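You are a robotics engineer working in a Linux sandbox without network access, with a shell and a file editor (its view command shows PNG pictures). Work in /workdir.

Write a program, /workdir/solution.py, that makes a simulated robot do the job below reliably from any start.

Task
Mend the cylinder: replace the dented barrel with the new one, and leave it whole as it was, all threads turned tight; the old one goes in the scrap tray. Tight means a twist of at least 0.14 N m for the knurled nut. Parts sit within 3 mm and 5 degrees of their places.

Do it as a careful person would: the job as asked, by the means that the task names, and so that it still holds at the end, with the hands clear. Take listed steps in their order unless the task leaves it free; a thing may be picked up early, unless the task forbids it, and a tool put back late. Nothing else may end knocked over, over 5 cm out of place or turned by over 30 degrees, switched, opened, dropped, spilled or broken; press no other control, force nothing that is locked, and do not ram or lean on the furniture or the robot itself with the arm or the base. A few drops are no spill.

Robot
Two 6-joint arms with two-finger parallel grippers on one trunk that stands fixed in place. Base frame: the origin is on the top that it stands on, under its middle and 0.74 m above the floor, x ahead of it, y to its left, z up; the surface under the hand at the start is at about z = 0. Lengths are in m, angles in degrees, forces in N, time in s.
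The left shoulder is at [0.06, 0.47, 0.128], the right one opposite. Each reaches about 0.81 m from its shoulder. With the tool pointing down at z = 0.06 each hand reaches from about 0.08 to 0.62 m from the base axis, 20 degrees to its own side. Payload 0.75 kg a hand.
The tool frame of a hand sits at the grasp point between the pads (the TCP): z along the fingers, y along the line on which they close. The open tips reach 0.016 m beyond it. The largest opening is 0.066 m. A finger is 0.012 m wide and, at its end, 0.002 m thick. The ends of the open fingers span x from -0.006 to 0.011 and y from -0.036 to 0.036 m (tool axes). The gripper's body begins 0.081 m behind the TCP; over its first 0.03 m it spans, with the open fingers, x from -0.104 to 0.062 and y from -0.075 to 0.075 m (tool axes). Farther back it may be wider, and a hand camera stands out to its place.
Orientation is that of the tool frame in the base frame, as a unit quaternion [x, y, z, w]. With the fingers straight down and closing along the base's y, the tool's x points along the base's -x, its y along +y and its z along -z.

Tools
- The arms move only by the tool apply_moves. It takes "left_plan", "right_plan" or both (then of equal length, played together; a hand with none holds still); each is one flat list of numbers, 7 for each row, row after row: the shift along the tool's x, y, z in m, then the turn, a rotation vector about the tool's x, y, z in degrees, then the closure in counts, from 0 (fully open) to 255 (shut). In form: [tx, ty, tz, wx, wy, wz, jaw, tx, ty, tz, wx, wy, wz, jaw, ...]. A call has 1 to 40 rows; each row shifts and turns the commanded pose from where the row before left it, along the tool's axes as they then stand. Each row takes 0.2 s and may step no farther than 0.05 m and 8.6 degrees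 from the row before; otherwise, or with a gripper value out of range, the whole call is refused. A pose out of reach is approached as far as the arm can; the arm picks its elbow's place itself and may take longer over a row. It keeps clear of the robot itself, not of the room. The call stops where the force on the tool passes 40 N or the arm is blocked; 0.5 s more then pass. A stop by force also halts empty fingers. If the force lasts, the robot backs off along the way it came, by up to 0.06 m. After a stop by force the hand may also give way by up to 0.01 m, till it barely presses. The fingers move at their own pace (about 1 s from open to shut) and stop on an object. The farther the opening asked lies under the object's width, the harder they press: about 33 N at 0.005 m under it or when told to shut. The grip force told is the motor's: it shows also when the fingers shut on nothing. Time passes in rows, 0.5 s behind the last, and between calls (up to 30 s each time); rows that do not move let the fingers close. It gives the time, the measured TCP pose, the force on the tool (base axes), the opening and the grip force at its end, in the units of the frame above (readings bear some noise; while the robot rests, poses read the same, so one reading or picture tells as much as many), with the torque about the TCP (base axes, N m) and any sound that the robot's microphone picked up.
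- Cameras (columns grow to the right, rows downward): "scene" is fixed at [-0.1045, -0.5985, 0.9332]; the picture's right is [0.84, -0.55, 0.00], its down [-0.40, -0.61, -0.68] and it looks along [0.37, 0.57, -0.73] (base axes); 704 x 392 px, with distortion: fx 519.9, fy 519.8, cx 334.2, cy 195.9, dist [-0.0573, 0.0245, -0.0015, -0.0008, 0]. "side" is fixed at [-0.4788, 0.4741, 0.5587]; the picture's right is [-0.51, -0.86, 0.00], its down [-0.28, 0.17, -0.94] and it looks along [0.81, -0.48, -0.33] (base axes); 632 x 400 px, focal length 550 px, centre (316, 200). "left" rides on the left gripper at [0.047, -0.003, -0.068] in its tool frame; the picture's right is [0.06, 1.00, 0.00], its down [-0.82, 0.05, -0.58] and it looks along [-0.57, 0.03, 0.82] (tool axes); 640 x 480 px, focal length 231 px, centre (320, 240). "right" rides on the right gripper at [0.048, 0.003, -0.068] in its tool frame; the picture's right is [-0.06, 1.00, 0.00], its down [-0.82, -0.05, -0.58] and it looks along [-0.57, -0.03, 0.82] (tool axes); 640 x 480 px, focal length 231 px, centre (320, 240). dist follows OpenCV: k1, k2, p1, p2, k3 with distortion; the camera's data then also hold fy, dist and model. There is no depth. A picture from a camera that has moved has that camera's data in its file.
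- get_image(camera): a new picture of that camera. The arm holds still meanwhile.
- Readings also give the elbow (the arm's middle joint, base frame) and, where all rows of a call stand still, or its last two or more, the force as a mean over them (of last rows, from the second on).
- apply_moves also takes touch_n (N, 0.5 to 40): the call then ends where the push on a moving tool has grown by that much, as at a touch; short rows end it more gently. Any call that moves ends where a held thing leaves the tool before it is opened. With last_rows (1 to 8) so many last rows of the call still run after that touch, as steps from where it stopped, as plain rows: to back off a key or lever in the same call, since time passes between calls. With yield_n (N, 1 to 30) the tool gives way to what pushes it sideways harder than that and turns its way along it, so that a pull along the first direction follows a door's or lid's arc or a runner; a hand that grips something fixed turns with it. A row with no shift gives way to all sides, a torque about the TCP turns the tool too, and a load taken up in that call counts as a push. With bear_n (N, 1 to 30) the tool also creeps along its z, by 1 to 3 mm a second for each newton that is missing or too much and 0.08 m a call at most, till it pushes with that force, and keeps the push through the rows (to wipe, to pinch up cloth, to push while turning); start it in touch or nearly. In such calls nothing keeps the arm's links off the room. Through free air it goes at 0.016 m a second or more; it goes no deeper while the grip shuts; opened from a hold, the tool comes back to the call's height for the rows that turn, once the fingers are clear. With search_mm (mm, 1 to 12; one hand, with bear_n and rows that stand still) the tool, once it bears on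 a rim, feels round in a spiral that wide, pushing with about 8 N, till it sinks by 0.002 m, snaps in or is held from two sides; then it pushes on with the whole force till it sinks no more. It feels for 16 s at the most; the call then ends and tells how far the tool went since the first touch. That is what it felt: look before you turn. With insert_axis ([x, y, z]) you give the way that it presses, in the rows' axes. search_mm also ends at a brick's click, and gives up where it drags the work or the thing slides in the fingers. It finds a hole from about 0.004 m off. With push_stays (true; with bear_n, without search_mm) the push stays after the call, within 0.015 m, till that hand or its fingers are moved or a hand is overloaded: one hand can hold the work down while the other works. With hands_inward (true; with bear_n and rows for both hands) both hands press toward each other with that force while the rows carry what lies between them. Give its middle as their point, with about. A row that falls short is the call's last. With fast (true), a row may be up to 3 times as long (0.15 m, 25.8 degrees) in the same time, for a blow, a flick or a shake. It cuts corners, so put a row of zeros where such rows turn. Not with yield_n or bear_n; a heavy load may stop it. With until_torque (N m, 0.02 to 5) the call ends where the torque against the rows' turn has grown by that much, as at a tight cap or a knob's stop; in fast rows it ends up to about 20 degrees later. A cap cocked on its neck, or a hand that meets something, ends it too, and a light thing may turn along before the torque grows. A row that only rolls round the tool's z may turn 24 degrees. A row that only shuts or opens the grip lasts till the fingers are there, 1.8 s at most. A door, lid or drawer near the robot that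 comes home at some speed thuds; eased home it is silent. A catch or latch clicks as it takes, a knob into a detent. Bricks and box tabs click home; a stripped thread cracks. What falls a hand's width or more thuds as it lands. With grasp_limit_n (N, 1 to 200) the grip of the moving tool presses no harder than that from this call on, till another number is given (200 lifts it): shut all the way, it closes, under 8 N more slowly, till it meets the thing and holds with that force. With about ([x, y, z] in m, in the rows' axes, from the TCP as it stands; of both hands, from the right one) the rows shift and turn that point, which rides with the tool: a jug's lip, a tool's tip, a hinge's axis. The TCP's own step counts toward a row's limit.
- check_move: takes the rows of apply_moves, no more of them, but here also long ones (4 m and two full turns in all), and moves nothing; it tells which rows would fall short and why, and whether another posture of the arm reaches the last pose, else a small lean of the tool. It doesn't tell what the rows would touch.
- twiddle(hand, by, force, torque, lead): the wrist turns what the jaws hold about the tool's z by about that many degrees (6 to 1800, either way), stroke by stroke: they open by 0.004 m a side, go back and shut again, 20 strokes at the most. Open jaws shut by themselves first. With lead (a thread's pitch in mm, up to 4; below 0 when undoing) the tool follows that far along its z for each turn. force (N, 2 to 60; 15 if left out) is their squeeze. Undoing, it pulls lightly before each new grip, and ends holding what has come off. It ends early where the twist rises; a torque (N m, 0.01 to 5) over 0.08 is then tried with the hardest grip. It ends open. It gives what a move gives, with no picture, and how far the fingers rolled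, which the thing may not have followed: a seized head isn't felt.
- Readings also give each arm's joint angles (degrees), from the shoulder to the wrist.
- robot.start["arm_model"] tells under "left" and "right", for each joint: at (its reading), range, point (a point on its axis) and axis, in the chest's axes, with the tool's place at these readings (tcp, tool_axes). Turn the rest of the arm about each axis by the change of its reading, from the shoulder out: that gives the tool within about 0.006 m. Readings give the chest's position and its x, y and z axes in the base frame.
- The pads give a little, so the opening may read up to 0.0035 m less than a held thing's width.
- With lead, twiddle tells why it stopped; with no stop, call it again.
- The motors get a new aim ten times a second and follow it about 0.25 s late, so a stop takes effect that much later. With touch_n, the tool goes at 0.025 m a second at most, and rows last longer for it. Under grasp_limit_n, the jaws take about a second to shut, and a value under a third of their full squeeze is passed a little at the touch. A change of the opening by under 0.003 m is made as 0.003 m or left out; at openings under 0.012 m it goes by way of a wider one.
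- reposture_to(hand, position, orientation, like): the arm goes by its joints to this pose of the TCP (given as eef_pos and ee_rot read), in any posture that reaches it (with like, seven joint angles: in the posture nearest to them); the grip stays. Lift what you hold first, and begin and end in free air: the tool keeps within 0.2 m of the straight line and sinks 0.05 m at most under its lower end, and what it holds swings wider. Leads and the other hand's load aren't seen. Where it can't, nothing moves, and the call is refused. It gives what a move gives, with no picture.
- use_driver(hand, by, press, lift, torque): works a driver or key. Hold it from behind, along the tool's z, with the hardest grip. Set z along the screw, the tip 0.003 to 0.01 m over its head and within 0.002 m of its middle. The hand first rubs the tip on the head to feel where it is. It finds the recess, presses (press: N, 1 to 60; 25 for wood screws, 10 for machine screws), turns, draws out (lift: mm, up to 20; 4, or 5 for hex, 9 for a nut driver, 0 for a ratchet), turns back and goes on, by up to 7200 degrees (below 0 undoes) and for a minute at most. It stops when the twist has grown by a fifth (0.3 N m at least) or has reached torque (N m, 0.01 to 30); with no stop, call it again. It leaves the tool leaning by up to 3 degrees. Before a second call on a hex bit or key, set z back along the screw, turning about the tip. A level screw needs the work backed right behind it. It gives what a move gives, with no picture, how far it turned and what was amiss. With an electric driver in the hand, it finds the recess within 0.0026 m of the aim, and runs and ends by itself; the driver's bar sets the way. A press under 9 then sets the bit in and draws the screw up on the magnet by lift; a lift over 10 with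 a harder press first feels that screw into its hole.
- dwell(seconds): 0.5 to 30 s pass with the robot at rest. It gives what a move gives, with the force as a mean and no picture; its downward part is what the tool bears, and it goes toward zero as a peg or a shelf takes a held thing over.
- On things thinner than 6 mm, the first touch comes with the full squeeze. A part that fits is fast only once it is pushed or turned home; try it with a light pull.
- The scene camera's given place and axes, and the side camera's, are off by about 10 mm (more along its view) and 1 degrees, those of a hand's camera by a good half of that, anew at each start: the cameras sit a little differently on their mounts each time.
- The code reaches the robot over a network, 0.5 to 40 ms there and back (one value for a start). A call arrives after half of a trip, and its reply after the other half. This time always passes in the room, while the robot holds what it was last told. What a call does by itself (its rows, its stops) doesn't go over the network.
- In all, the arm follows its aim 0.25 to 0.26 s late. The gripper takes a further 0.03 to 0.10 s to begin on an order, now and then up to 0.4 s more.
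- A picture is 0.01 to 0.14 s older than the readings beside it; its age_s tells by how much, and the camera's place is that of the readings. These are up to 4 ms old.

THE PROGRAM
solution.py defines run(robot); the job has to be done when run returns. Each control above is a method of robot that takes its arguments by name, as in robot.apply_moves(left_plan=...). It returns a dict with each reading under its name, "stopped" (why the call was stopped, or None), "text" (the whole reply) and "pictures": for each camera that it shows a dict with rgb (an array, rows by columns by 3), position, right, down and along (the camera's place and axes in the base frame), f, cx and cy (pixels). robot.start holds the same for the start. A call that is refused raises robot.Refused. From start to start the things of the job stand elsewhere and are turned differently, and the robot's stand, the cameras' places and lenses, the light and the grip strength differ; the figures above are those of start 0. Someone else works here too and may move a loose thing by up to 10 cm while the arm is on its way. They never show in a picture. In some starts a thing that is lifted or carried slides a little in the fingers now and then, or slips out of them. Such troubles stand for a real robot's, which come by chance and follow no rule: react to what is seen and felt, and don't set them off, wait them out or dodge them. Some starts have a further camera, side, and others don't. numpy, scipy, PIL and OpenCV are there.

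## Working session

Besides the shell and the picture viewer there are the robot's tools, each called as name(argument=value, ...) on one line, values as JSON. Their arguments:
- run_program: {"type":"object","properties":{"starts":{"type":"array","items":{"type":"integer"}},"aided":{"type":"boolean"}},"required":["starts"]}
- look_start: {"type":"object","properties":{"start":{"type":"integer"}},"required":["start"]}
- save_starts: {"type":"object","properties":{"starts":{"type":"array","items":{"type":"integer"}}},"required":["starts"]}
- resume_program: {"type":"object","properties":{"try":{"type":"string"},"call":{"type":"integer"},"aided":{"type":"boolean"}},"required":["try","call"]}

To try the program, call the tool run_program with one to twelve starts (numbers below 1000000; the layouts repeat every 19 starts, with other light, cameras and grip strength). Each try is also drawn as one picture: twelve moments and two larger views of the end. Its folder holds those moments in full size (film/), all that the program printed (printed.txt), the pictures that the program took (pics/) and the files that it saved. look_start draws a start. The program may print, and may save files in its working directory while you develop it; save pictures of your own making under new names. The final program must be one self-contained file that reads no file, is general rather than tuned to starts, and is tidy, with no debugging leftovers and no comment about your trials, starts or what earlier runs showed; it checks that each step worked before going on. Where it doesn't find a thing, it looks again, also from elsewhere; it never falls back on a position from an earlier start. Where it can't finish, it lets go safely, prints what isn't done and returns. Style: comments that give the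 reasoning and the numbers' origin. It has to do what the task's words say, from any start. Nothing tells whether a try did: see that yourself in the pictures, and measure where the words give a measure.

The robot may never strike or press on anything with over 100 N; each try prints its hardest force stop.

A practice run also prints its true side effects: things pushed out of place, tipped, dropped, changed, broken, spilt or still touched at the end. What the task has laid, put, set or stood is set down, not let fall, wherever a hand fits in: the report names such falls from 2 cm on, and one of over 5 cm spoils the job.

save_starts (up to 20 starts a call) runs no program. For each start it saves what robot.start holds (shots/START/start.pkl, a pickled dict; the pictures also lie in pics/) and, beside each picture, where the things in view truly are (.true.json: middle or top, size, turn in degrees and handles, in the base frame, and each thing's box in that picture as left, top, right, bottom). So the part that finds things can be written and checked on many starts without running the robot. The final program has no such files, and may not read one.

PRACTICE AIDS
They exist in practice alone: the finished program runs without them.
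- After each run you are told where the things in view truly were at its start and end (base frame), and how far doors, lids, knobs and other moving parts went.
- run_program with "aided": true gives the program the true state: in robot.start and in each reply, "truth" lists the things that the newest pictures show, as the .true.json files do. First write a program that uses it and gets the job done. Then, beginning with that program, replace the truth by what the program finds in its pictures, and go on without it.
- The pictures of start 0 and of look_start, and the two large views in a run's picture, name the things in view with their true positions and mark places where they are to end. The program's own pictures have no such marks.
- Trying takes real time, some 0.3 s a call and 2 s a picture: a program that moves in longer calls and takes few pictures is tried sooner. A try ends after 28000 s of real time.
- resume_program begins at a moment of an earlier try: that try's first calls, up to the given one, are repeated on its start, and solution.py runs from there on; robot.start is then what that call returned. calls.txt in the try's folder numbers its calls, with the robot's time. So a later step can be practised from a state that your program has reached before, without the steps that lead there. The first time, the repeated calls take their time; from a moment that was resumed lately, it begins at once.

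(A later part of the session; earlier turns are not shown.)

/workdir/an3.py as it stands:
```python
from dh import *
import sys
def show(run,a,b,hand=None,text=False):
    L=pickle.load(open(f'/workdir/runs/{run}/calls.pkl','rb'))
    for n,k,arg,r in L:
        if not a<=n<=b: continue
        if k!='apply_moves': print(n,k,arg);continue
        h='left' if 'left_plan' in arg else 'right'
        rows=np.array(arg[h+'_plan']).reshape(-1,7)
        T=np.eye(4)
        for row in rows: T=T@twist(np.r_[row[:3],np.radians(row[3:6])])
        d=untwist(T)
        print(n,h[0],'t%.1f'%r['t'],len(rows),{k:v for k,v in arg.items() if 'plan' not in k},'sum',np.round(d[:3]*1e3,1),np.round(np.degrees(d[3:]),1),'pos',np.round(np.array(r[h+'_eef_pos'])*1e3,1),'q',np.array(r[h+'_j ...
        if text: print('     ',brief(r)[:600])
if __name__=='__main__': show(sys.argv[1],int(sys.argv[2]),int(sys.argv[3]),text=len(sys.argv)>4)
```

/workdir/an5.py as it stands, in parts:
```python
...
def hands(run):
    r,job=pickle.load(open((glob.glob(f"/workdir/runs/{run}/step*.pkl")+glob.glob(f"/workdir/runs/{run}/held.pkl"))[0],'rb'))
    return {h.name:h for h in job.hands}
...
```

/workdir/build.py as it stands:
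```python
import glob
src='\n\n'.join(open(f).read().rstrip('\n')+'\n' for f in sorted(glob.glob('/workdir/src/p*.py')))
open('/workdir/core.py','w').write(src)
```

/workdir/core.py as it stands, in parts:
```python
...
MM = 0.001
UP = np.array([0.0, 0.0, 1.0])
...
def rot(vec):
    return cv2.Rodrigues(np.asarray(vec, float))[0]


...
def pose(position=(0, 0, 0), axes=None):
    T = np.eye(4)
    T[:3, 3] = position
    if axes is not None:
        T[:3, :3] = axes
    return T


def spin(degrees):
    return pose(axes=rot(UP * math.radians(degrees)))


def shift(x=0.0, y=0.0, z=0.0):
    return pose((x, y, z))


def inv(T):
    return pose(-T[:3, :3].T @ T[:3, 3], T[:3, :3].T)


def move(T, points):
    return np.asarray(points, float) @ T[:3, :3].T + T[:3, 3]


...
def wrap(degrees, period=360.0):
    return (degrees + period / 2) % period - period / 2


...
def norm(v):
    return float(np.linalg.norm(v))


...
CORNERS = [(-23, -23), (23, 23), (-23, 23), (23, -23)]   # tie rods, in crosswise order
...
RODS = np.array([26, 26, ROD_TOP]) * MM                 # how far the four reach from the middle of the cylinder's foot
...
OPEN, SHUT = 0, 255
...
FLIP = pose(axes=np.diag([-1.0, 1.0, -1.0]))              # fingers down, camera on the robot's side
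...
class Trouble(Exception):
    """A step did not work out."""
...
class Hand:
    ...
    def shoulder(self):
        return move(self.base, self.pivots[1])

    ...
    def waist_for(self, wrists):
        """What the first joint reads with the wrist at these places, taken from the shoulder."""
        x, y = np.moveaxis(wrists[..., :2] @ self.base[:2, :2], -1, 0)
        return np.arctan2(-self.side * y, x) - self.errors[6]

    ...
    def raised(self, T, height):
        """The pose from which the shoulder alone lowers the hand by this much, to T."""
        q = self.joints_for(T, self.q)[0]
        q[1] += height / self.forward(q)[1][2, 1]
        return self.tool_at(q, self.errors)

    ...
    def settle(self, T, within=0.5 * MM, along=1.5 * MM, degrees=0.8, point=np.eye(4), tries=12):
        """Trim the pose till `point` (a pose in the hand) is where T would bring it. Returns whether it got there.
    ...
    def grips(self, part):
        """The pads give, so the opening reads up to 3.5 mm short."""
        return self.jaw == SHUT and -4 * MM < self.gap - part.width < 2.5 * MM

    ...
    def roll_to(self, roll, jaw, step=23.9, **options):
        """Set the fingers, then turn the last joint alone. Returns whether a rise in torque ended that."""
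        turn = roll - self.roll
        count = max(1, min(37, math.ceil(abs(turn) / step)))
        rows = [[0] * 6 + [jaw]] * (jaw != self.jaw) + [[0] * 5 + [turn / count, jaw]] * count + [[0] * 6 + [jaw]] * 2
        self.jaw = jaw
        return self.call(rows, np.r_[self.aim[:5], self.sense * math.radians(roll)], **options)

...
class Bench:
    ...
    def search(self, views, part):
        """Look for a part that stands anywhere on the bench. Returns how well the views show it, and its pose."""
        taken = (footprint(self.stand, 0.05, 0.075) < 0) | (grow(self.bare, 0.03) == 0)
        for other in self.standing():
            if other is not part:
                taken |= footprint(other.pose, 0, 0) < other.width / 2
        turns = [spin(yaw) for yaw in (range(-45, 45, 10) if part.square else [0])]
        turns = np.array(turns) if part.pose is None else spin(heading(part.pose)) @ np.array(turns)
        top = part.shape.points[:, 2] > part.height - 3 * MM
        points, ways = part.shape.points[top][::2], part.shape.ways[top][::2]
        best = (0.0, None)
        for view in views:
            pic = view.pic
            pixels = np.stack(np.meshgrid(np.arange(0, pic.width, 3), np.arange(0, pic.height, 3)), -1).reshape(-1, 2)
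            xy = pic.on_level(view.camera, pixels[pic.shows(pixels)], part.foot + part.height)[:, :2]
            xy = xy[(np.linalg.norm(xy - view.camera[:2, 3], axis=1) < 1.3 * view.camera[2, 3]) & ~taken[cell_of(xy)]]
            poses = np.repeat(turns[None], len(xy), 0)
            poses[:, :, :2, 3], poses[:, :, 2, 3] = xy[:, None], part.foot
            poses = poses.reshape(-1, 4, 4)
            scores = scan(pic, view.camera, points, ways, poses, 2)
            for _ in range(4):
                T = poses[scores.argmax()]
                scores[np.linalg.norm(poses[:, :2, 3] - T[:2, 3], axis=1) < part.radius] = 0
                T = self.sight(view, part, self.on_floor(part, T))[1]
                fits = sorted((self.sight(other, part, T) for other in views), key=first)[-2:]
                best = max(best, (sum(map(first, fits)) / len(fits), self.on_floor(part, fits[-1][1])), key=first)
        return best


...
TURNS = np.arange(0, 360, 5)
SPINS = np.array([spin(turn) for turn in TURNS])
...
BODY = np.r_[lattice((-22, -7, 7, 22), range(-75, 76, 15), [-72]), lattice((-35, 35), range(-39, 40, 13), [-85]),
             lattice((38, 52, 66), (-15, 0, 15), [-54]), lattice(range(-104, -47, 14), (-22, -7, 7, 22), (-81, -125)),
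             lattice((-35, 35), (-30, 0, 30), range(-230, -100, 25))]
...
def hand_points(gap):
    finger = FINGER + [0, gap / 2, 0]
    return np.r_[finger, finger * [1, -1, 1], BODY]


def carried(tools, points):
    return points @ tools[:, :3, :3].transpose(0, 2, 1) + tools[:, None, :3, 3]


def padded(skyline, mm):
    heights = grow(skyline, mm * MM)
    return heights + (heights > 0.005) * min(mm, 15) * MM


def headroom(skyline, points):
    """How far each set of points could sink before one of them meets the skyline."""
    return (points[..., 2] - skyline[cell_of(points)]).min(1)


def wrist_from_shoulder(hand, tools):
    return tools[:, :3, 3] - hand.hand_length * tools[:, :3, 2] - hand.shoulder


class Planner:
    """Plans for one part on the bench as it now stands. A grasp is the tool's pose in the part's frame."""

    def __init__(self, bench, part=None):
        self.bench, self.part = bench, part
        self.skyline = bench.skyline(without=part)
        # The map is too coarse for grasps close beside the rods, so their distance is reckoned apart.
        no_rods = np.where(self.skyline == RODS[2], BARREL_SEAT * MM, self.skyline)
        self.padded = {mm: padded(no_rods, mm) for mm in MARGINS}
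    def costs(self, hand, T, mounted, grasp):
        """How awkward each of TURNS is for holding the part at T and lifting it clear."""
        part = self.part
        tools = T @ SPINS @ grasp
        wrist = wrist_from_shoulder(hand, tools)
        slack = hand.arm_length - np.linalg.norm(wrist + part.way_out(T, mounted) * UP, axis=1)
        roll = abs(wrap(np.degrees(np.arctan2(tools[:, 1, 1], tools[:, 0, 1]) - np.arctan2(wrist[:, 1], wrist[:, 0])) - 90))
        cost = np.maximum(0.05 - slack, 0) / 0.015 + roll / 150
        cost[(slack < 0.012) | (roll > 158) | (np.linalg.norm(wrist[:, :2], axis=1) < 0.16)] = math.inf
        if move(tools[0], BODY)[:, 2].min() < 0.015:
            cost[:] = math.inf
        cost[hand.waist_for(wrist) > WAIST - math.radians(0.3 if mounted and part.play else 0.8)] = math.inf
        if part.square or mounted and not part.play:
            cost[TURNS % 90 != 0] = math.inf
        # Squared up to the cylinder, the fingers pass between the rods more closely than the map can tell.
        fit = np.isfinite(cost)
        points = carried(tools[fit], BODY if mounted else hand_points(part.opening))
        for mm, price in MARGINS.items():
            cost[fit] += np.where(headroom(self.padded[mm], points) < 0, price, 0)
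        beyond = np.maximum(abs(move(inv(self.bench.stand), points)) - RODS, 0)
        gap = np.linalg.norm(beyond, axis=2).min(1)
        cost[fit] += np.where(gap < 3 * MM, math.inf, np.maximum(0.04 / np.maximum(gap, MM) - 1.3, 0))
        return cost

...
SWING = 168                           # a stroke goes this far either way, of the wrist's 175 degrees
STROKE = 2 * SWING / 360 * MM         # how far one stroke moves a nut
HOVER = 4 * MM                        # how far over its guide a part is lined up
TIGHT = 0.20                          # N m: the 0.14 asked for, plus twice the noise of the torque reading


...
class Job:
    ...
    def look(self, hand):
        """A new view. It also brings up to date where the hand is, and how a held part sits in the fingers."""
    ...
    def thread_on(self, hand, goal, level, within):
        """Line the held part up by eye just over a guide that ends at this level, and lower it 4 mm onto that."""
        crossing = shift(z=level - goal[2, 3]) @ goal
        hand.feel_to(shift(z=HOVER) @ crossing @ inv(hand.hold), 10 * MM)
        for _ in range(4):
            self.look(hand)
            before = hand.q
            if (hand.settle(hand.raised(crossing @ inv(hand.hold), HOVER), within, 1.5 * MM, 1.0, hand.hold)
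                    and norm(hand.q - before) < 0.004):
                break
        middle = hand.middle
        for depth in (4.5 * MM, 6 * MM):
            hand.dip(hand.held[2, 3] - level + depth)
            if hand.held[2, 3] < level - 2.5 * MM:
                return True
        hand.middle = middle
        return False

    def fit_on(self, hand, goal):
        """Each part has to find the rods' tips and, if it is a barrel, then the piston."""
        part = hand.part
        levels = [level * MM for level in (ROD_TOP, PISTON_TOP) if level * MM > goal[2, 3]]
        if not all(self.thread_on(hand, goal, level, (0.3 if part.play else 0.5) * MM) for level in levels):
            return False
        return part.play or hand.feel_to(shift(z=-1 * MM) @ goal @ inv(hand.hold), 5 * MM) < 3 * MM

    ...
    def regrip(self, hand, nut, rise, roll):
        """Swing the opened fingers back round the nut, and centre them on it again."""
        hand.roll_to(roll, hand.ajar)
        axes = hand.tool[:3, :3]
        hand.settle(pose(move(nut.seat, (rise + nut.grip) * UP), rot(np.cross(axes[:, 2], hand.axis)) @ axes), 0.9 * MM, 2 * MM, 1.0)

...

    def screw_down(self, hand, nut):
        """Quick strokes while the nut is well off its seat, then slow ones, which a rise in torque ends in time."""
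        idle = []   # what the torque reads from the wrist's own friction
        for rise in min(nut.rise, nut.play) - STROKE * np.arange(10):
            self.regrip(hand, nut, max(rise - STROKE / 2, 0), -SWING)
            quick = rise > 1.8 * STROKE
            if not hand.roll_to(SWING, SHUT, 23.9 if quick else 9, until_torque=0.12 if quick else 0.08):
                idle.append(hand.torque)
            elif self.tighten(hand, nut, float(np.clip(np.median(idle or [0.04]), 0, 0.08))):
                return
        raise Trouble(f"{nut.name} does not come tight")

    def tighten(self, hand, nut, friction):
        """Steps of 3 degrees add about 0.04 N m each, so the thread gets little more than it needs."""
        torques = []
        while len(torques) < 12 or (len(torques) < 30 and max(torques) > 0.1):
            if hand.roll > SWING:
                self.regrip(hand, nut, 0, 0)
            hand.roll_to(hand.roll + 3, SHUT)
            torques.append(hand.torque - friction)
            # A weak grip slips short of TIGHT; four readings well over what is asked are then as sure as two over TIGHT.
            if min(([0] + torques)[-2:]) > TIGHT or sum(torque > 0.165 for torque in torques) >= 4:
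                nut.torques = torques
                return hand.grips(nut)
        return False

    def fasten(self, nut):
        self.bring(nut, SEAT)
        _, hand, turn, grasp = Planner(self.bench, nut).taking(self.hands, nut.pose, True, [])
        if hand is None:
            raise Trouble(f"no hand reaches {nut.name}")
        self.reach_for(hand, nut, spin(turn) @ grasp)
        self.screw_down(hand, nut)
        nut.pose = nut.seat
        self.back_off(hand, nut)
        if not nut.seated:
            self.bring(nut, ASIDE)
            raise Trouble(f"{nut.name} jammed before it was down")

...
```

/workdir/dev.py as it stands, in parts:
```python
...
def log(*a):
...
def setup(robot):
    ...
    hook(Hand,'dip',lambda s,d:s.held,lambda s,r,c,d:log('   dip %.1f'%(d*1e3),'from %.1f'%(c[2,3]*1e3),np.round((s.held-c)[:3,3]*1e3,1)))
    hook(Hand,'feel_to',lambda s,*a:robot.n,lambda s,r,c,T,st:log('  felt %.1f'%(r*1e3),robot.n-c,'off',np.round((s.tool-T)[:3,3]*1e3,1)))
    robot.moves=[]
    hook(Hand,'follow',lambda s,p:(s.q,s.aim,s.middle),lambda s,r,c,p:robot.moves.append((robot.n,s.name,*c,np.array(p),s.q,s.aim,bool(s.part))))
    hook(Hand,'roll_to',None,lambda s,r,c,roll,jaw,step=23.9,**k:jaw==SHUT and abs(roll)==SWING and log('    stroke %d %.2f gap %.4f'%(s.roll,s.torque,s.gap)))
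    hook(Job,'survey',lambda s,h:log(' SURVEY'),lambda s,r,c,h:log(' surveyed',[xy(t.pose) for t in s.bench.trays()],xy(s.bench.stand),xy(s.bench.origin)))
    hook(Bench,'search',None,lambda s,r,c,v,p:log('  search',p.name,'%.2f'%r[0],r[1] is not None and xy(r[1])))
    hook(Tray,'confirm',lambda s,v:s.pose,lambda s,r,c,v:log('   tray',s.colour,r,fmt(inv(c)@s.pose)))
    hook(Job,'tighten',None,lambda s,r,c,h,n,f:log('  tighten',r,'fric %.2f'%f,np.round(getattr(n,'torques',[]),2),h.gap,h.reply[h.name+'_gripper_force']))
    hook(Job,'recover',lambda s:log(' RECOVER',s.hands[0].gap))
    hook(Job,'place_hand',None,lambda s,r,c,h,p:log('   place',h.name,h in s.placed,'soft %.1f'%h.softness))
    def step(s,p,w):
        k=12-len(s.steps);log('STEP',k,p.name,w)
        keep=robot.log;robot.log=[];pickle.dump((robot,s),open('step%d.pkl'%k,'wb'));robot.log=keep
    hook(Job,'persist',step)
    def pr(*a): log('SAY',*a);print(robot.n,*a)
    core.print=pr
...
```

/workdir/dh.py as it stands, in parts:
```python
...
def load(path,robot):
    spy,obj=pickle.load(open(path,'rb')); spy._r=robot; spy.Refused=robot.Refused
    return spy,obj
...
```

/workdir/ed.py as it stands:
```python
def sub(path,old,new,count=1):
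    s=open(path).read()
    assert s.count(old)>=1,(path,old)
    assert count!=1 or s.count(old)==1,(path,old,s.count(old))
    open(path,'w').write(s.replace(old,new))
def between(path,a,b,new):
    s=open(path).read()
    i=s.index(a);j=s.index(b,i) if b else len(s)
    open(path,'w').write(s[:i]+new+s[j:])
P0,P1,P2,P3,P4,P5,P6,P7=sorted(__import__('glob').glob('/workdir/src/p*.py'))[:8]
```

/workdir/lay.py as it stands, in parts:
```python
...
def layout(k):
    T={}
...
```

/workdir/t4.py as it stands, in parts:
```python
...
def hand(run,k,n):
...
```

```bash
cd /workdir; awk '/STEP 5/,/STEP 6/' runs/021_start0/log.txt | cut -c1-150; python3 an3.py 021_start0 303 309 t | cut -c1-330; python3 an3.py 021_start0 346 350 t | cut -c1-330
```

```text
281 t537 STEP 5 dented barrel into the scrap tray
281 t537  TAKE dented barrel right turn 90 tilt 35 (0.240 0.063 0.0700 1)
286 t550    locate right True 0.93 [2.6 0.1 -0.0|-0.4 0.2 0.3]
286 t550    confirm dented barrel True 0.97 [0.0 0.0 0.0|0.0 0.0 0.0] True rise 0.0
288 t552    locate right True 0.84 [0.5 -0.3 0.6|-0.2 -0.1 -0.1]
288 t552    confirm dented barrel True 0.88 [0.0 0.0 0.0|0.0 0.0 0.0] True rise 0.0
298 t562   felt 0.0 6 off [-0.6 -0.1  0.3]
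306 t570   felt 0.0 7 off [-0.1  0.3 -0.3]
308 t575 SAY stopped in row 13 (right hand): the held thing left the tool; the commanded pose is now the measured one; looking again
308 t575  RECOVER 0.0
309 t577  SURVEY
311 t581    locate right True 0.79 [-0.4 0.5 0.1|-0.1 -0.1 -0.0]
319 t601    locate right True 0.75 [0.2 0.3 -0.0|-0.1 0.0 -0.1]
319 t601  surveyed ['(0.327 -0.177 0.0000 -77)', '(0.256 0.387 0.0000 -88)'] (0.240 0.063 0.0000 1) (0.006 -0.016 0.0000 1)
319 t601    confirm dented barrel True 0.92 [-0.2 -0.1 70.0|0.0 0.0 -0.5] True rise 0.0
319 t601  TAKE dented barrel right turn 90 tilt 35 (0.240 0.063 0.0700 1)
322 t606    locate right True 0.91 [0.8 -0.4 0.0|-0.2 0.1 0.0]
322 t606    confirm dented barrel True 0.99 [0.0 0.0 0.0|0.0 0.0 0.0] True rise 0.0
324 t608    locate right True 0.81 [0.1 0.1 0.8|-0.2 -0.1 -0.1]
324 t608    confirm dented barrel True 0.90 [0.0 0.0 0.0|0.0 0.0 0.0] True rise 0.0
332 t616   felt 0.0 6 off [0.2 0.7 0.5]
342 t626    settle True 10 [0.5 -0.1 1.3|-0.1 0.1 0.3]
348 t632   felt 0.0 5 off [-0.6  0.  -0. ]
350 t634 SAY stopped in row 6 (right hand): the held thing left the tool; the commanded pose is now the measured one; looking again
350 t634  RECOVER 0.0443
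352 t637  SURVEY
355 t642    locate right True 0.77 [0.1 0.5 -0.1|-0.1 -0.1 0.0]
363 t662    locate right True 0.78 [0.4 0.1 -0.2|-0.0 -0.0 0.1]
363 t662  surveyed ['(0.327 -0.177 0.0000 -77)', '(0.256 0.387 0.0000 -88)'] (0.240 0.063 0.0000 1) (0.007 -0.016 0.0000 1)
363 t662    confirm dented barrel True 0.93 [0.6 0.1 70.0|0.0 0.0 0.1] True rise 0.0
363 t662  TAKE dented barrel right turn 90 tilt 35 (0.240 0.063 0.0700 1)
366 t668    locate right True 0.95 [0.9 -0.5 -0.1|-0.0 0.1 -0.1]
366 t668    confirm dented barrel True 0.97 [0.0 0.0 0.0|0.0 0.0 0.0] True rise 0.0
368 t670    locate right True 0.87 [0.1 0.0 0.2|-0.0 -0.1 -0.1]
368 t670    confirm dented barrel True 0.87 [0.0 0.0 0.1|0.0 0.0 0.0] True rise 0.1
377 t679   felt 0.0 6 off [-0.6 -0.5  0.2]
383 t686   felt 0.0 5 off [-0.3  0.  -1.5]
385 t690    hold 0.77 [-0.1 -0.2 -0.0|-0.0 0.5 0.0] 0.0522
385 t690  taken 0.0522 32.5
385 t690  PUT dented barrel into the scrap tray 
388 t695    hold 0.73 [-0.0 -0.0 0.0|-0.1 -0.1 0.0] 0.0522
388 t695    tray red True [-1.9 2.3 0.0|0.0 0.0 0.1]
390 t699    hold 0.75 [-0.0 -0.0 -0.1|-0.0 -0.1 0.0] 0.0522
395 t703   felt 0.0 5 off [0.4 1.2 1.2]
398 t706    confirm dented barrel True 0.90 [-0.5 -0.2 0.1|0.0 0.0 0.0] False (0.327 -0.176 0.0038 -37)
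398 t706 STEP 6 new barrel onto the cylinder
303 r t567.5 3 {} sum [-1.9  0.1 -2.9] [-0.1 -0.1 -0. ] pos [235.3  72.3 130.8] q [ 68.   24.7  80.1  16.3  46.  -33.5] F [-0.2, 1.1, -4.2] 
      
304 r t568.4 2 {} sum [-0.6 -0.1 -0.6] [ 0.  -0.1 -0. ] pos [235.2  72.5 131.5] q [ 68.   24.6  80.   16.3  46.  -33.5] F [-0.5, 0.6, -4.7] 
      
305 r t569.4 2 {} sum [-0.4 -0.1 -0.4] [ 0.  -0.1 -0. ] pos [235.1  72.5 132.5] q [ 68.   24.6  79.9  16.3  46.3 -33.5] F [-0.6, -0.7, -5.6] 
      
306 r t570.5 3 {} sum [-1.7 -0.8 -3. ] [0.2 0.  0.2] pos [235.6  73.1 136.1] q [ 68.   24.5  79.3  16.3  46.9 -33.5] F [0.3, 1.8, -5.3] 
      
307 r t574.1 19 {} sum [-47.8  -3.8 -69. ] [-0.2  2.   0.8] pos [237.9  71.4 212.2] q [ 67.7  22.2  68.5  13.8  59.3 -29.4] F [0.7, 0.7, -0.3] stopped in row 13 (right hand)
      stopped in row 13 (right hand): the held thing left the tool; the commanded pose is now the measured one
308 reposture_to {'hand': 'right', 'position': [0.23656628233785687, 0.07159245458363797, 0.23129008865875705], 'like': [67.74241127769835, 20.660788332925897, 0.0, 67.94987891322832, 14.09646985040259, 59.11821614725185, -29.666108406859188], 'orientation': [0.6953252610801925, -0.6528075101072238, -0.20248506489941953, -0.2221
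309 r t577.0 2 {} sum [0. 0. 0.] [0. 0. 0.] pos [237.9  71.8 213. ] q [ 67.7  22.1  68.4  13.8  59.3 -29.4] F [-1.6, -2.1, -2.1] 
      
346 r t629.9 3 {} sum [-6.3 -2.5 -7.1] [ 0.  -0.5 -0.3] pos [234.9  72.6 131. ] q [ 68.1  24.7  79.8  16.2  46.3 -33.7] F [-0.2, 0.9, -4.9] 
      
347 r t630.8 2 {} sum [3.9 0.4 2.6] [0.1 0.2 0.6] pos [235.2  72.7 132.7] q [ 68.1  24.4  80.2  16.3  45.7 -33.7] F [3.5, 7.1, -0.6] 
      
348 r t631.7 2 {} sum [-6.1 -1.3 -6.3] [ 0.1 -0.2 -0.3] pos [235.   72.8 136.5] q [ 68.   24.4  79.4  16.2  46.9 -33.1] F [-0.6, -0.2, -4.7] 
      
349 r t633.6 19 {} sum [-48.1  -4.  -68.7] [-0.2  2.   0.7] pos [236.3  72.5 159.6] q [ 67.9  23.5  76.3  15.1  50.7 -31.6] F [0.5, 1.2, 1.7] stopped in row 6 (right hand):
      stopped in row 6 (right hand): the held thing left the tool; the commanded pose is now the measured one
350 reposture_to {'hand': 'right', 'position': [0.23585366217350173, 0.0734924608424507, 0.17873748437570608], 'like': [67.95373945167249, 21.80672361921701, 0.0, 76.11370638822203, 15.472155703609786, 50.359841260446245, -31.70292331502613], 'orientation': [0.6929973304261959, -0.6565353650621268, -0.2016535250428524, -0.219207
```

```bash
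cd /workdir; grep -l "left the tool" runs/*/log.txt; for s in 0 3 4 15; do echo == $s; grep "TWIST\|tighten" runs/021_start$s/log.txt | cut -d' ' -f3- | cut -c1-170; done; cat t9.py
```

```text
runs/021_start0/log.txt
== 0
  TWIST left {'until_torque': 0.08} roll 29 Mz -0.10
  tighten True fric 0.05 [0.09 0.07 0.05 0.09 0.12 0.18 0.16 0.18 0.22 0.21] 0.0201 33.4
  TWIST left {'until_torque': 0.08} roll 1 Mz -0.14
  tighten True fric 0.03 [0.04 0.07 0.07 0.05 0.04 0.08 0.07 0.06 0.13 0.1  0.11 0.16 0.18 0.18 0.24 0.2 ] 0.0203 33.0
  TWIST left {'until_torque': 0.08} roll 101 Mz -0.07
  tighten False fric 0.06 [] 0.0201 33.2
  TWIST left {'until_torque': 0.08} roll -165 Mz -0.29
  tighten True fric 0.06 [0.11 0.25 0.2  0.26 0.29] 0.0205 33.2
  TWIST left {'until_torque': 0.08} roll 20 Mz -0.13
  tighten True fric 0.04 [0.1  0.07 0.1  0.14 0.22 0.18 0.22 0.22] 0.0203 32.7
== 3
  TWIST left {'until_torque': 0.08} roll 29 Mz -0.15
  tighten True fric 0.04 [0.07 0.14 0.19 0.18 0.15 0.22 0.21] 0.0204 33.2
  TWIST left {'until_torque': 0.08} roll -26 Mz -0.08
  tighten False fric 0.05 [] 0.0203 33.0
  TWIST left {'until_torque': 0.08} roll -160 Mz -0.12
  tighten True fric 0.05 [0.04 0.06 0.09 0.08 0.07 0.07 0.12 0.09 0.14 0.09 0.17 0.22 0.19 0.27] 0.0204 32.9
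  TWIST left {'until_torque': 0.08} roll 21 Mz -0.12
  tighten True fric 0.04 [0.05 0.13 0.1  0.15 0.17 0.21 0.21] 0.0203 32.7
  TWIST left {'until_torque': 0.08} roll 45 Mz -0.10
  tighten True fric 0.03 [0.07 0.1  0.12 0.14 0.22 0.29] 0.0204 32.9
== 4
  TWIST right {'until_torque': 0.08} roll 38 Mz -0.14
  tighten True fric 0.04 [0.06 0.08 0.1  0.1  0.16 0.18 0.21 0.26] 0.0203 33.2
  TWIST right {'until_torque': 0.08} roll 1 Mz -0.11
  tighten False fric 0.04 [] 0.0203 33.1
  TWIST right {'until_torque': 0.08} roll -165 Mz -0.15
  tighten True fric 0.04 [0.08 0.11 0.13 0.17 0.17 0.23 0.23] 0.0203 32.6
  TWIST left {'until_torque': 0.08} roll 46 Mz -0.16
  tighten True fric 0.03 [0.07 0.09 0.12 0.14 0.17 0.21 0.2 ] 0.0203 33.2
  TWIST right {'until_torque': 0.08} roll 26 Mz -0.11
  tighten True fric 0.05 [0.09 0.1  0.15 0.15 0.15 0.18 0.22 0.26] 0.0203 33.3
== 15
  TWIST left {'until_torque': 0.08} roll 56 Mz -0.06
  tighten True fric 0.06 [0.07 0.07 0.1  0.1  0.21 0.15 0.17 0.19 0.18] 0.0203 32.9
  TWIST left {'until_torque': 0.08} roll -34 Mz -0.10
  tighten False fric 0.03 [] 0.0203 33.0
  TWIST left {'until_torque': 0.08} roll -161 Mz -0.08
  tighten True fric 0.03 [0.07 0.11 0.06 0.11 0.12 0.09 0.11 0.11 0.14 0.16 0.17 0.14 0.08 0.1  0.04 0.16 0.19 0.22 0.24] 0.0203 33.2
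  TWIST left {'until_torque': 0.08} roll 27 Mz -0.09
  tighten True fric 0.04 [0.06 0.11 0.07 0.17 0.15 0.18 0.2  0.22] 0.0203 32.6
  TWIST left {'until_torque': 0.08} roll 78 Mz -0.16
  tighten True fric 0.04 [0.08 0.12 0.14 0.2  0.23] 0.0203 32.4
from t8 import *
ims=[]
for k in SC:
    job,views=get(k);b=job.bench;hands=sorted(job.hands,key=lambda h:norm(h.shoulder-b.stand[:3,3]))
    b.origin=twist(np.mean([untwist(h.base) for h in hands],0))
    b.scrap_tray.find(views);b.parts_tray.find(views);b.note(views);sc,T=b.search(views,b.new);b.new.seen_at(T)
    for h in hands: h.limits[0,1]=WAIST
    job.hands=hands;out=[];t0=time.time()
    def bring(part,where):
        for _ in range(3):
            if job.arrived(part,where):return
            goals=job.goals(part,where,job.hands[:1] if part.play else job.hands)
            P=Planner(b,part);h,turn,grasp,leg=P.transfer(job.hands,goals);job.hands.sort(key=lambda o:o is not h)
            c0=P.costs(h,part.pose,part.mounted,grasp)[turn//5]
            c,goal=P.placing(h,grasp,turn,leg)
            out.append('%s:%s t%d c%.1f/%.1f%s'%(part.name[:3],h.name[0],round(lean(grasp)),c0,c,'' if leg is goals else ' VIA %s'%goal[:2,3].round(2)))
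            part.seen_at(goal)
    for part,where in [(p,ASIDE) for p in b.nuts+[b.cover]]+[(b.old,SCRAP)]:bring(part,where)
    S=b.skyline();ims.append(cv2.applyColorMap(np.clip(np.sqrt(S/.3)*255,0,255).astype(np.uint8),cv2.COLORMAP_JET)[::-1,::-1][20:190,20:280].copy())
    for part in [b.new,b.cover]+b.nuts:bring(part,SEAT)
    print(k,round(sc,2),' | '.join(out),round(time.time()-t0))
mont(ims,'v/a.png',3,1.7)
```

```bash
cd /workdir; cat > an8.py <<'E'
from dh import *
import glob,sys
np.set_printoptions(precision=2,suppress=True,linewidth=220,floatmode='fixed')
# roll-only calls: cumulative aim from the rows; print raw torque and lag
def seqs(run):
    L=pickle.load(open(f'runs/{run}/calls.pkl','rb'));out=[];cur=None
    for n,k,a,r in L:
        if k!='apply_moves': continue
        h='left' if 'left_plan' in a else 'right';rows=np.array(a[h+'_plan']).reshape(-1,7)
        R=Rotation.from_quat(r[h+'_ee_rot']).as_matrix();tq=-R[:,2]@r[h+'_moment'];q=r[h+'_joint angles'][6]
        if r['stopped'] and 'torque' in r['stopped']: cur=dict(n=n,aim=q,v=[],m=r[h+'_moment']);out.append(cur);continue
        if cur and abs(rows[:,5].sum()-3)<1e-6: cur['aim']-=3;cur['v'].append((tq,q-cur['aim'],q))
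        else: cur=None
    return out
if __name__=='__main__':
  for run in ('021_start0','021_start3','021_start15','021_start4'):
    for s in seqs(run):
        v=np.array(s['v'])
        if len(v)>9: print(run,s['n'],'q0 %.0f'%v[0,2]);print('  tq ',v[:,0]);print('  lag',v[:,1])
E
python3 an8.py; grep -h stroke runs/021_start*/log.txt | awk '{print $4,$5}' | python3 -c "
import sys,numpy as np
d=np.loadtxt(sys.stdin)
for s in (1,-1): m=d[:,0]*s>0;print(s,m.sum(),d[m,1].mean(),d[m,1].std())"
```

```text
021_start0 665 q0 -31
  tq  [0.13 0.12 0.10 0.14 0.17 0.22 0.21 0.22 0.27 0.26]
  lag [1.40 1.30 1.30 1.70 1.60 1.90 1.60 1.90 1.90 2.10]
021_start0 919 q0 -2
  tq  [0.07 0.10 0.10 0.08 0.07 0.12 0.10 0.09 0.16 0.14 0.15 0.19 0.22 0.21 0.27 0.23]
  lag [1.20 1.20 1.20 1.30 1.00 1.40 1.60 1.30 1.60 1.30 1.70 1.60 1.90 1.80 1.70 1.80]
021_start0 1078 q0 -103
  tq  [0.07 0.08 0.09 0.06 0.14 0.08 0.13 0.09 0.15 0.15 0.13 0.14]
  lag [1.10 1.00 1.20 1.40 1.30 1.20 1.20 1.50 1.60 1.60 1.70 1.60]
021_start3 698 q0 24
  tq  [0.05 0.01 0.06 0.08 0.06 0.10 0.05 0.06 0.07 0.03 0.08 0.07]
  lag [0.80 1.00 1.10 1.00 1.00 1.20 1.00 1.00 1.20 1.10 1.20 1.10]
021_start3 712 q0 158
  tq  [0.09 0.11 0.14 0.13 0.12 0.12 0.17 0.14 0.19 0.14 0.21 0.27 0.23 0.31]
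  lag [1.10 1.30 1.30 1.10 1.30 1.30 1.20 1.40 1.50 1.60 1.80 1.80 1.70 1.90]
021_start15 594 q0 32
  tq  [0.06 0.06 0.07 0.07 0.08 0.08 0.01 0.10 0.09 0.07 0.12 0.05]
  lag [1.10 1.20 1.10 1.10 1.10 1.20 1.10 1.30 0.90 1.20 1.20 1.20]
021_start15 608 q0 160
  tq  [0.11 0.14 0.10 0.14 0.16 0.13 0.14 0.15 0.17 0.19 0.21 0.17 0.11 0.13 0.07 0.19 0.22 0.25 0.28]
  lag [1.30 1.40 1.60 1.30 1.30 1.50 1.20 1.70 1.80 1.60 1.70 1.80 1.40 1.40 1.40 1.80 1.90 2.00 2.20]
021_start4 773 q0 2
  tq  [0.10 0.07 0.07 0.09 0.09 0.07 0.06 0.13 0.10 0.04 0.09 0.11]
  lag [ 4.80 10.80 17.10 23.00 29.00 34.70 40.80 47.10 52.80 58.90 64.70 70.80]
1 108 0.022222222222222227 0.05332175800311924
-1 118 -0.04042372881355932 0.035328820227093945
```

```bash
cd /workdir; cat > e2.py <<'E'
from ed import *
between(P7,'    def screw_down(','    def fasten(','''    def screw_down(self, hand, nut):
        """Quick strokes while the nut is well off its seat, then slow ones, which a rise in torque ends in time."""
        for rise in min(nut.rise, nut.play) - STROKE * np.arange(10):
            self.regrip(hand, nut, max(rise - STROKE / 2, 0), -SWING)
            quick = rise > 1.8 * STROKE
            if hand.roll_to(SWING, SHUT, 23.9 if quick else 9, until_torque=0.12 if quick else 0.08) and self.tighten(hand, nut):
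                return
        raise Trouble(f"{nut.name} does not come tight")

    def tighten(self, hand, nut):
        """Once the nut bears, each step of 3 degrees adds about 0.02 N m, so the thread gets little more than it needs."""
        twists = [0.0] * 8
        for _ in range(30):
            if hand.roll > SWING:
                self.regrip(hand, nut, 0, 0)
            hand.roll_to(hand.roll + (3 if len(twists) < 10 or np.mean(twists[-3:]) > 0.03 else 6), SHUT)
            twists.append(hand.torque - IDLE)
            nut.torques = twists[8:]
            # A weak grip slips a little sooner; a long run of readings then makes up for the smaller margin.
            if np.mean(twists[-3:]) > TIGHT + 0.045 or np.mean(twists[-8:]) > TIGHT + 0.015:
                return hand.grips(nut)
        return False

''')
sub(P7,"TIGHT = 0.20                          # N m: the 0.14 asked for, plus twice the noise of the torque reading\n",
"TIGHT = 0.14                          # N m, as asked; one reading of it scatters by 0.025\nIDLE = 0.08                           # N m: what the wrist's friction reads while it turns a loose nut\n")
between(P7,'        for _ in range(4):\n            self.look(hand)\n            before = hand.q','        middle = hand.middle','''        for _ in range(4):
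            self.look(hand)
            before = hand.q
            if hand.settle(hand.raised(crossing @ inv(hand.hold), HOVER), within, 1.5 * MM, 1.0, hand.hold) and norm(hand.q - before) < 0.02:
                break
''')
sub(P7,"(0.3 if part.play else 0.5) * MM","(0.35 if part.play else 0.6) * MM")
sub(P6,'''        if move(tools[0], BODY)''','''        # Where the hand comes into line with the forearm, the wrist's joints have to whirl round.
        bend = wrist_bend(hand, tools, wrist)
        cost += np.where(bend < 0.2, math.inf, 6 * np.maximum(0.45 - bend, 0))
        if move(tools[0], BODY)''')
sub(P6,'''class Planner:''','''def wrist_bend(hand, tools, wrist):
    """The sine of the angle by which the fingers point below the forearm. Upper arm and forearm are about equally long."""
    out = np.linalg.norm(wrist[:, :2], axis=1)
    slant = np.arctan2(wrist[:, 2], out) - np.arccos(np.minimum(np.linalg.norm(wrist, axis=1) / hand.arm_length, 1))
    return (tools[:, :2, 2] * wrist[:, :2]).sum(1) / out * np.sin(slant) - tools[:, 2, 2] * np.cos(slant)


class Planner:''')
sub('dev.py',"lambda s,r,c,h,n,f:log('  tighten',r,'fric %.2f'%f,","lambda s,r,c,h,n:log('  tighten',r,")
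E
python3 e2.py; python3 build.py; cat t8.py; time python3 t9.py
```

```text
from dh import *
from lay import layout
from mont import mont
import t4
SC={3:(.237,-.172,-123),4:(.089,-.203,-96),6:(.174,-.162,-94),7:(.25,-.25,-77),12:(.225,-.17,-97),15:(.265,.226,126),18:(.139,-.108,-92)}
def get(k):
    spy,(job,views)=pickle.load(open(f'runs/015_start{k}/survey.pkl','rb'))
    for h,vs in zip(job.hands[::-1],(views[:5],views[5:])):
        h.gap=.0659;h.softness=h.find_softness(vs[0].pic)
        for v in vs:v.pic.sharpen(h.softness)
    job.bench=Bench(job.bench.stand)
    return job,views
if __name__=='__main__':
  ims=[]
  for k in SC:
    job,views=get(k);b=job.bench;L=layout(k)
    C=shift(*L['end cover']['centre'][:2])@spin(0);M=C@inv(b.stand@spin(180*round(heading(b.stand)/180)))
    t0=time.time();b.scrap_tray.find(views);b.parts_tray.find(views);t1=time.time()
    sc,T=b.search(views,b.new);t2=time.time();b.new.seen_at(T)
    e=lambda T,c:((M@T)[:2,3]-c[:2]).__mul__(1e3).round(1)
    print(k,'anchor',(M@b.stand)[:2,3]-b.stand[:2,3],round(heading(M),1),'scrap',e(b.scrap_tray.pose,SC[k]),round(wrap(heading(M@b.scrap_tray.pose)-SC[k][2],180),1),'parts',e(b.parts_tray.pose,L['blue parts tray']['centre']),round(wrap(heading(M@b.parts_tray.pose)+90,180),1),'new',round(sc,2),e(T,L['new barrel']['centre']),round(T[2,3]*1e3,1),'t %.1f %.1f'%(t1-t0,t2-t1))
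    b.new.pose=None;b.parts.append(Part('x',NEW_BARREL,b.old.seat,52.2,70,55));b.parts[-1].pose=T;print('  2nd',round(b.search(views,b.new)[0],2));b.parts.pop();b.new.seen_at(T)
    b.note(views);S=b.skyline();ims.append(cv2.applyColorMap(np.clip(np.sqrt(S/.3)*255,0,255).astype(np.uint8),cv2.COLORMAP_JET)[::-1,::-1][20:190,20:280].copy())
  mont(ims,'v/a.png',3,1.7)Traceback (most recent call last):
  File "/workdir/t9.py", line 20, in <module>
    for part in [b.new,b.cover]+b.nuts:bring(part,SEAT)
                                       ~~~~~^^^^^^^^^^^
  File "/workdir/t9.py", line 13, in bring
    P=Planner(b,part);h,turn,grasp,leg=P.transfer(job.hands,goals);job.hands.sort(key=lambda o:o is not h)
                                       ~~~~~~~~~~^^^^^^^^^^^^^^^^^
  File "/workdir/core.py", line 1228, in transfer
    raise Trouble(f"no hand can move the {part.name} from where it is")
core.Trouble: no hand can move the new barrel from where it is

real	0m10.035s
user	0m9.921s
sys	0m0.267s
```

```bash
cd /workdir; cat lay.py; python3 - <<'E'
from dh import *
from lay import layout
for k in range(19):
    L=layout(k);c=np.array(L['end cover']['centre'][:2]);n=np.array(L['new barrel']['centre'][:2])
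    s=L.get('scrap tray',{}).get('centre')
    w=[(round(np.degrees(np.arctan2(abs(n[1]-y),n[0]-.06))),round(norm(n-[.06,y]),2)) for y in (.47,-.47)]
    print(k,'cyl',c,'new',n,'rel',((n-c)*1e3).round(),'left/right waist,r',w,'scrap',s and s[:2])
E
awk '/STEP 6/,/STEP 7/' runs/021_start3/log.txt | grep "TAKE\|PUT\|SAY\|taken" | cut -c1-120
```

```text
import json,glob,pickle,numpy as np
def layout(k):
    T={}
    for f in sorted(glob.glob(f'/workdir/shots/{k}/pics/*.true.json')):
        for t in json.load(open(f))['things']:
            if 'centre' in t and t['name']!='knurled nut': T[t['name']]=t
    return T
if __name__=='__main__':
  for k in range(19):
    T=layout(k);s=pickle.load(open(f'shots/{k}/start.pkl','rb'))
    f=lambda n:'%s'%((tuple(round(x,3) for x in T[n]['centre'][:2])+(int(T[n]['yaw']),)) if n in T else None,)
    print(k,'cyl',f('end cover'),'new',f('new barrel'),'parts',f('blue parts tray'),'scrap',f('scrap tray'),'leaf',f('leaflet'),'L',np.round(s['left_eef_pos'],2),'R',np.round(s['right_eef_pos'],2),set(T)-{'end cover','new barrel','blue parts tray','scrap tray','leaflet','dented barrel'} or '')
0 cyl [0.235 0.075] new [0.325 0.144] rel [90. 69.] left/right waist,r [(51, 0.42), (67, 0.67)] scrap [0.319, -0.163]
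1 cyl [0.235 0.125] new [0.35  0.018] rel [ 115. -107.] left/right waist,r [(57, 0.54), (59, 0.57)] scrap None
2 cyl [0.235 0.025] new [0.234 0.165] rel [ -1. 140.] left/right waist,r [(60, 0.35), (75, 0.66)] scrap [0.236, -0.212]
3 cyl [0.235 0.125] new [0.149 0.111] rel [-86. -14.] left/right waist,r [(76, 0.37), (81, 0.59)] scrap [0.237, -0.172]
4 cyl [ 0.185 -0.025] new [0.29  0.124] rel [105. 149.] left/right waist,r [(56, 0.42), (69, 0.64)] scrap [0.089, -0.203]
5 cyl [0.235 0.125] new [0.374 0.068] rel [139. -57.] left/right waist,r [(52, 0.51), (60, 0.62)] scrap None
6 cyl [0.235 0.125] new [0.045 0.178] rel [-190.   53.] left/right waist,r [(93, 0.29), (91, 0.65)] scrap None
7 cyl [0.235 0.025] new [0.133 0.096] rel [-102.   71.] left/right waist,r [(79, 0.38), (83, 0.57)] scrap [0.25, -0.25]
8 cyl [ 0.185 -0.025] new [0.176 0.126] rel [ -9. 151.] left/right waist,r [(71, 0.36), (79, 0.61)] scrap [0.23, -0.218]
9 cyl [0.235 0.125] new [0.322 0.047] rel [ 87. -78.] left/right waist,r [(58, 0.5), (63, 0.58)] scrap None
10 cyl [0.235 0.025] new [0.327 0.123] rel [92. 98.] left/right waist,r [(52, 0.44), (66, 0.65)] scrap [0.154, -0.158]
11 cyl [0.235 0.025] new [0.33  0.116] rel [95. 91.] left/right waist,r [(53, 0.45), (65, 0.65)] scrap [0.275, -0.236]
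12 cyl [0.235 0.125] new [0.333 0.11 ] rel [ 98. -15.] left/right waist,r [(53, 0.45), (65, 0.64)] scrap [0.225, -0.17]
13 cyl [0.235 0.075] new [0.089 0.168] rel [-146.   93.] left/right waist,r [(85, 0.3), (87, 0.64)] scrap None
14 cyl [0.235 0.125] new [0.097 0.154] rel [-138.   29.] left/right waist,r [(83, 0.32), (87, 0.63)] scrap None
15 cyl [0.165 0.075] new [ 0.299 -0.003] rel [134. -78.] left/right waist,r [(63, 0.53), (63, 0.52)] scrap [0.265, 0.226]
16 cyl [0.235 0.125] new [0.277 0.306] rel [ 42. 181.] left/right waist,r [(37, 0.27), (74, 0.81)] scrap None
17 cyl [ 0.185 -0.025] new [0.222 0.113] rel [ 37. 138.] left/right waist,r [(66, 0.39), (74, 0.61)] scrap [0.185, -0.199]
18 cyl [0.235 0.125] new [0.154 0.081] rel [-81. -44.] left/right waist,r [(76, 0.4), (80, 0.56)] scrap None
323 t594  TAKE new barrel left turn 275 tilt 45 (0.168 0.120 0.0000 0)
339 t622 SAY the left arm fell short; looking again
352 t656  TAKE new barrel left turn 275 tilt 45 (0.168 0.120 -0.0006 0)
381 t705 SAY the left arm fell short; looking again
381 t705  PUT new barrel to one side 
406 t736 SAY the left arm fell short; looking again
419 t766  TAKE new barrel left turn 275 tilt 0 (0.417 0.324 0.0004 56)
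435 t786  taken 0.0511 33.5
435 t786  PUT new barrel onto the cylinder 
```

```bash
cd /workdir; cat > t13.py <<'E'
from dh import *
r,job=pickle.load(open('runs/021_start3/step6.pkl','rb'));b=job.bench;part=b.new
print([ (h.name,np.degrees(h.errors[6]).round(1),h.shoulder.round(3)) for h in job.hands],part.pose[:3,3],b.stand[:3,3])
P=Planner(b,part)
for h in job.hands:
  for tilt in range(-60,61,5):
    grasp=shift(z=part.grip)@FLIP@pose(axes=rot([0,math.radians(tilt),0]))
    tools=part.pose@SPINS@grasp;wrist=wrist_from_shoulder(h,tools)
    pts=carried(tools,hand_points(part.opening))
    gap=np.linalg.norm(np.maximum(abs(move(inv(b.stand),pts))-RODS,0),axis=2).min(1)*1e3
    waist=np.degrees(h.waist_for(wrist));bend=wrist_bend(h,tools,wrist)
    roll=abs(wrap(np.degrees(np.arctan2(tools[:,1,1],tools[:,0,1])-np.arctan2(wrist[:,1],wrist[:,0]))-90))
    room=headroom(P.padded[5],pts)*1e3
    c=P.costs(h,part.pose,False,grasp)
    ok=(gap>2)&(waist<76.5)
    print(h.name[0],tilt,' '.join('[t%d g%.0f w%.1f b%.2f r%d h%.0f c%.1f]'%(TURNS[k],gap[k],waist[k],bend[k],roll[k],room[k],c[k]) for k in np.where(ok)[0][:5])) if ok.any() else None
E
python3 t13.py
```

```text
[('left', np.float64(0.9), array([0.106, 0.484, 0.128])), ('right', np.float64(-2.2), array([ 0.054, -0.461,  0.128]))] [0.1684 0.12   0.    ] [0.2553 0.1293 0.    ]
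l -60 [t105 g3 w75.1 b0.80 r176 h-19 cinf] [t265 g6 w64.4 b-0.43 r27 h-1 cinf] [t270 g9 w68.3 b-0.48 r18 h5 cinf] [t275 g12 w72.6 b-0.51 r9 h5 cinf]
l -55 [t265 g4 w65.6 b-0.30 r26 h2 cinf] [t270 g9 w69.1 b-0.34 r17 h6 cinf] [t275 g11 w73.0 b-0.36 r8 h6 cinf]
l -50 [t270 g5 w70.0 b-0.19 r16 h8 cinf] [t275 g10 w73.4 b-0.21 r8 h8 cinf]
l -45 [t275 g6 w73.8 b-0.06 r7 h10 cinf]
l -5 [t145 g4 w74.9 b0.90 r136 h25 c11.6] [t150 g3 w74.8 b0.90 r131 h33 c13.9]
l 5 [t325 g2 w74.9 b0.90 r43 h25 cinf]
l 45 [t95 g6 w73.8 b-0.06 r172 h11 cinf]
l 50 [t90 g5 w70.0 b-0.19 r163 h9 cinf] [t95 g10 w73.4 b-0.21 r171 h9 cinf]
l 55 [t85 g4 w65.6 b-0.30 r153 h2 cinf] [t90 g9 w69.1 b-0.34 r162 h7 cinf] [t95 g11 w73.0 b-0.36 r171 h7 cinf]
l 60 [t85 g6 w64.4 b-0.43 r152 h-1 cinf] [t90 g9 w68.3 b-0.48 r161 h5 cinf] [t95 g12 w72.6 b-0.51 r170 h5 cinf] [t285 g3 w75.1 b0.80 r3 h-19 cinf]
r -60 [t95 g6 w76.5 b-0.14 r22 h-1 cinf] [t100 g4 w74.7 b-0.10 r29 h-19 cinf] [t105 g3 w73.0 b-0.05 r36 h-19 cinf]
r -55 [t100 g5 w75.3 b0.03 r28 h-18 cinf]
r -50 [t100 g4 w75.9 b0.16 r28 h-16 cinf]
r 50 [t280 g4 w75.9 b0.16 r151 h-15 cinf]
r 55 [t280 g5 w75.3 b0.03 r151 h-17 cinf]
r 60 [t275 g6 w76.5 b-0.14 r157 h2 cinf] [t280 g4 w74.7 b-0.10 r150 h-19 cinf] [t285 g3 w73.0 b-0.05 r143 h-19 cinf]
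```

```bash
cd /workdir; cat > t14.py <<'E'
from dh import *
import sys
r,job=pickle.load(open('runs/021_start3/step6.pkl','rb'));b=job.bench;part=b.new
BOX=np.array([[(-22,-75,-110),(22,75,-72)],[(-35,-39,-230),(35,39,-85)],[(35,-15,-125),(66,15,-54)],[(-104,-22,-125),(-35,22,-81)],[(-27,-54,-72),(27,54,-35)],[(-16,-48,-35),(16,48,0)]])*MM
ROD=np.array([(x,y,z) for x,y in CORNERS for z in range(70,171,10)])*MM
SP=np.array([spin(t) for t in range(0,360,2)]);TU=np.arange(0,360,2)
def gaps(tools):
    p=move(b.stand,ROD);loc=(p[None]-tools[:,None,:3,3])@tools[:,:3,:3]
    d=np.maximum(np.maximum(BOX[:,0]-loc[:,:,None],loc[:,:,None]-BOX[:,1]),0)
    return np.linalg.norm(d,axis=3).min((1,2))-3*MM
P=Planner(b,part)
def best(T,offs,show=False):
  out=[]
  for h in job.hands:
   for off in offs:
    for tilt in (0,3,-3,6,-6,10,-10,15,-15,20,-20,25,-25,30,-30,35,-35,40,-40,45,-45):
      grasp=shift(z=part.grip+(0.008 if off else 0))@FLIP@shift(y=off*MM)@pose(axes=rot([0,math.radians(tilt),0]))
      tools=T@SP@grasp;wrist=wrist_from_shoulder(h,tools)
      waist=np.degrees(h.waist_for(wrist));bend=wrist_bend(h,tools,wrist)
      roll=abs(wrap(np.degrees(np.arctan2(tools[:,1,1],tools[:,0,1])-np.arctan2(wrist[:,1],wrist[:,0]))-90))
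      ok=np.where((waist<75.7)&(bend>0.2)&(roll<158)&(np.linalg.norm(wrist+.185*UP,axis=1)<h.arm_length-.012))[0]
      if len(ok):
        g=gaps(tools[ok])*1e3;k=ok[g.argmax()]
        out.append((g.max().round(1),h.name[0],off,tilt,int(TU[k]),waist[k].round(1),bend[k].round(2)))
  return sorted(out)[::-1]
if __name__=='__main__':
  for name,rel in (('3',(-86,-14)),('18',(-81,-44))):
    for dw in (-2.5,-1,0.7):
      job.hands[0].errors[6]+=math.radians(dw)
      T=b.stand@shift(rel[0]*MM,rel[1]*MM)
      print(name,dw,best(T,[0])[:2],'\n     wall',best(T,[25,-25])[:2])
      job.hands[0].errors[6]-=math.radians(dw)
E
python3 t14.py | sed 's/np.float64//g'
```

```text
3 -2.5 [((1.8), 'l', 0, -10, 190, (73.9), (0.86)), ((0.1), 'r', 0, 45, 288, (75.3), (0.32))] 
     wall [((6.5), 'l', -25, -10, 210, (74.8), (0.82)), ((4.4), 'l', 25, 20, 58, (73.5), (0.66))]
3 -1 [((3.9), 'l', 0, -6, 192, (74.5), (0.86)), ((1.8), 'l', 0, -10, 190, (72.4), (0.86))] 
     wall [((7.6), 'l', 25, 15, 64, (75.4), (0.71)), ((7.6), 'l', -25, -15, 244, (75.4), (0.71))]
3 0.7 [((5.4), 'l', 0, -3, 150, (74.9), (0.89)), ((3.9), 'l', 0, -6, 192, (72.8), (0.86))] 
     wall [((14.0), 'l', 25, -6, 164, (75.2), (0.91)), ((12.7), 'l', 25, -10, 144, (75.5), (0.94))]
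18 -2.5 [((10.4), 'r', 0, 45, 284, (74.7), (0.25)), ((10.4), 'r', 0, -45, 104, (74.7), (0.25))] 
     wall [((29.9), 'r', 25, -45, 112, (75.1), (0.29)), ((29.9), 'r', -25, 45, 292, (75.1), (0.29))]
18 -1 [((10.4), 'r', 0, 45, 284, (74.7), (0.25)), ((10.4), 'r', 0, -45, 104, (74.7), (0.25))] 
     wall [((29.9), 'r', 25, -45, 112, (75.1), (0.29)), ((29.9), 'r', -25, 45, 292, (75.1), (0.29))]
18 0.7 [((10.7), 'l', 0, -3, 172, (74.9), (0.89)), ((10.4), 'r', 0, 45, 284, (74.7), (0.25))] 
     wall [((29.9), 'r', 25, -45, 112, (75.1), (0.29)), ((29.9), 'r', -25, 45, 292, (75.1), (0.29))]
```

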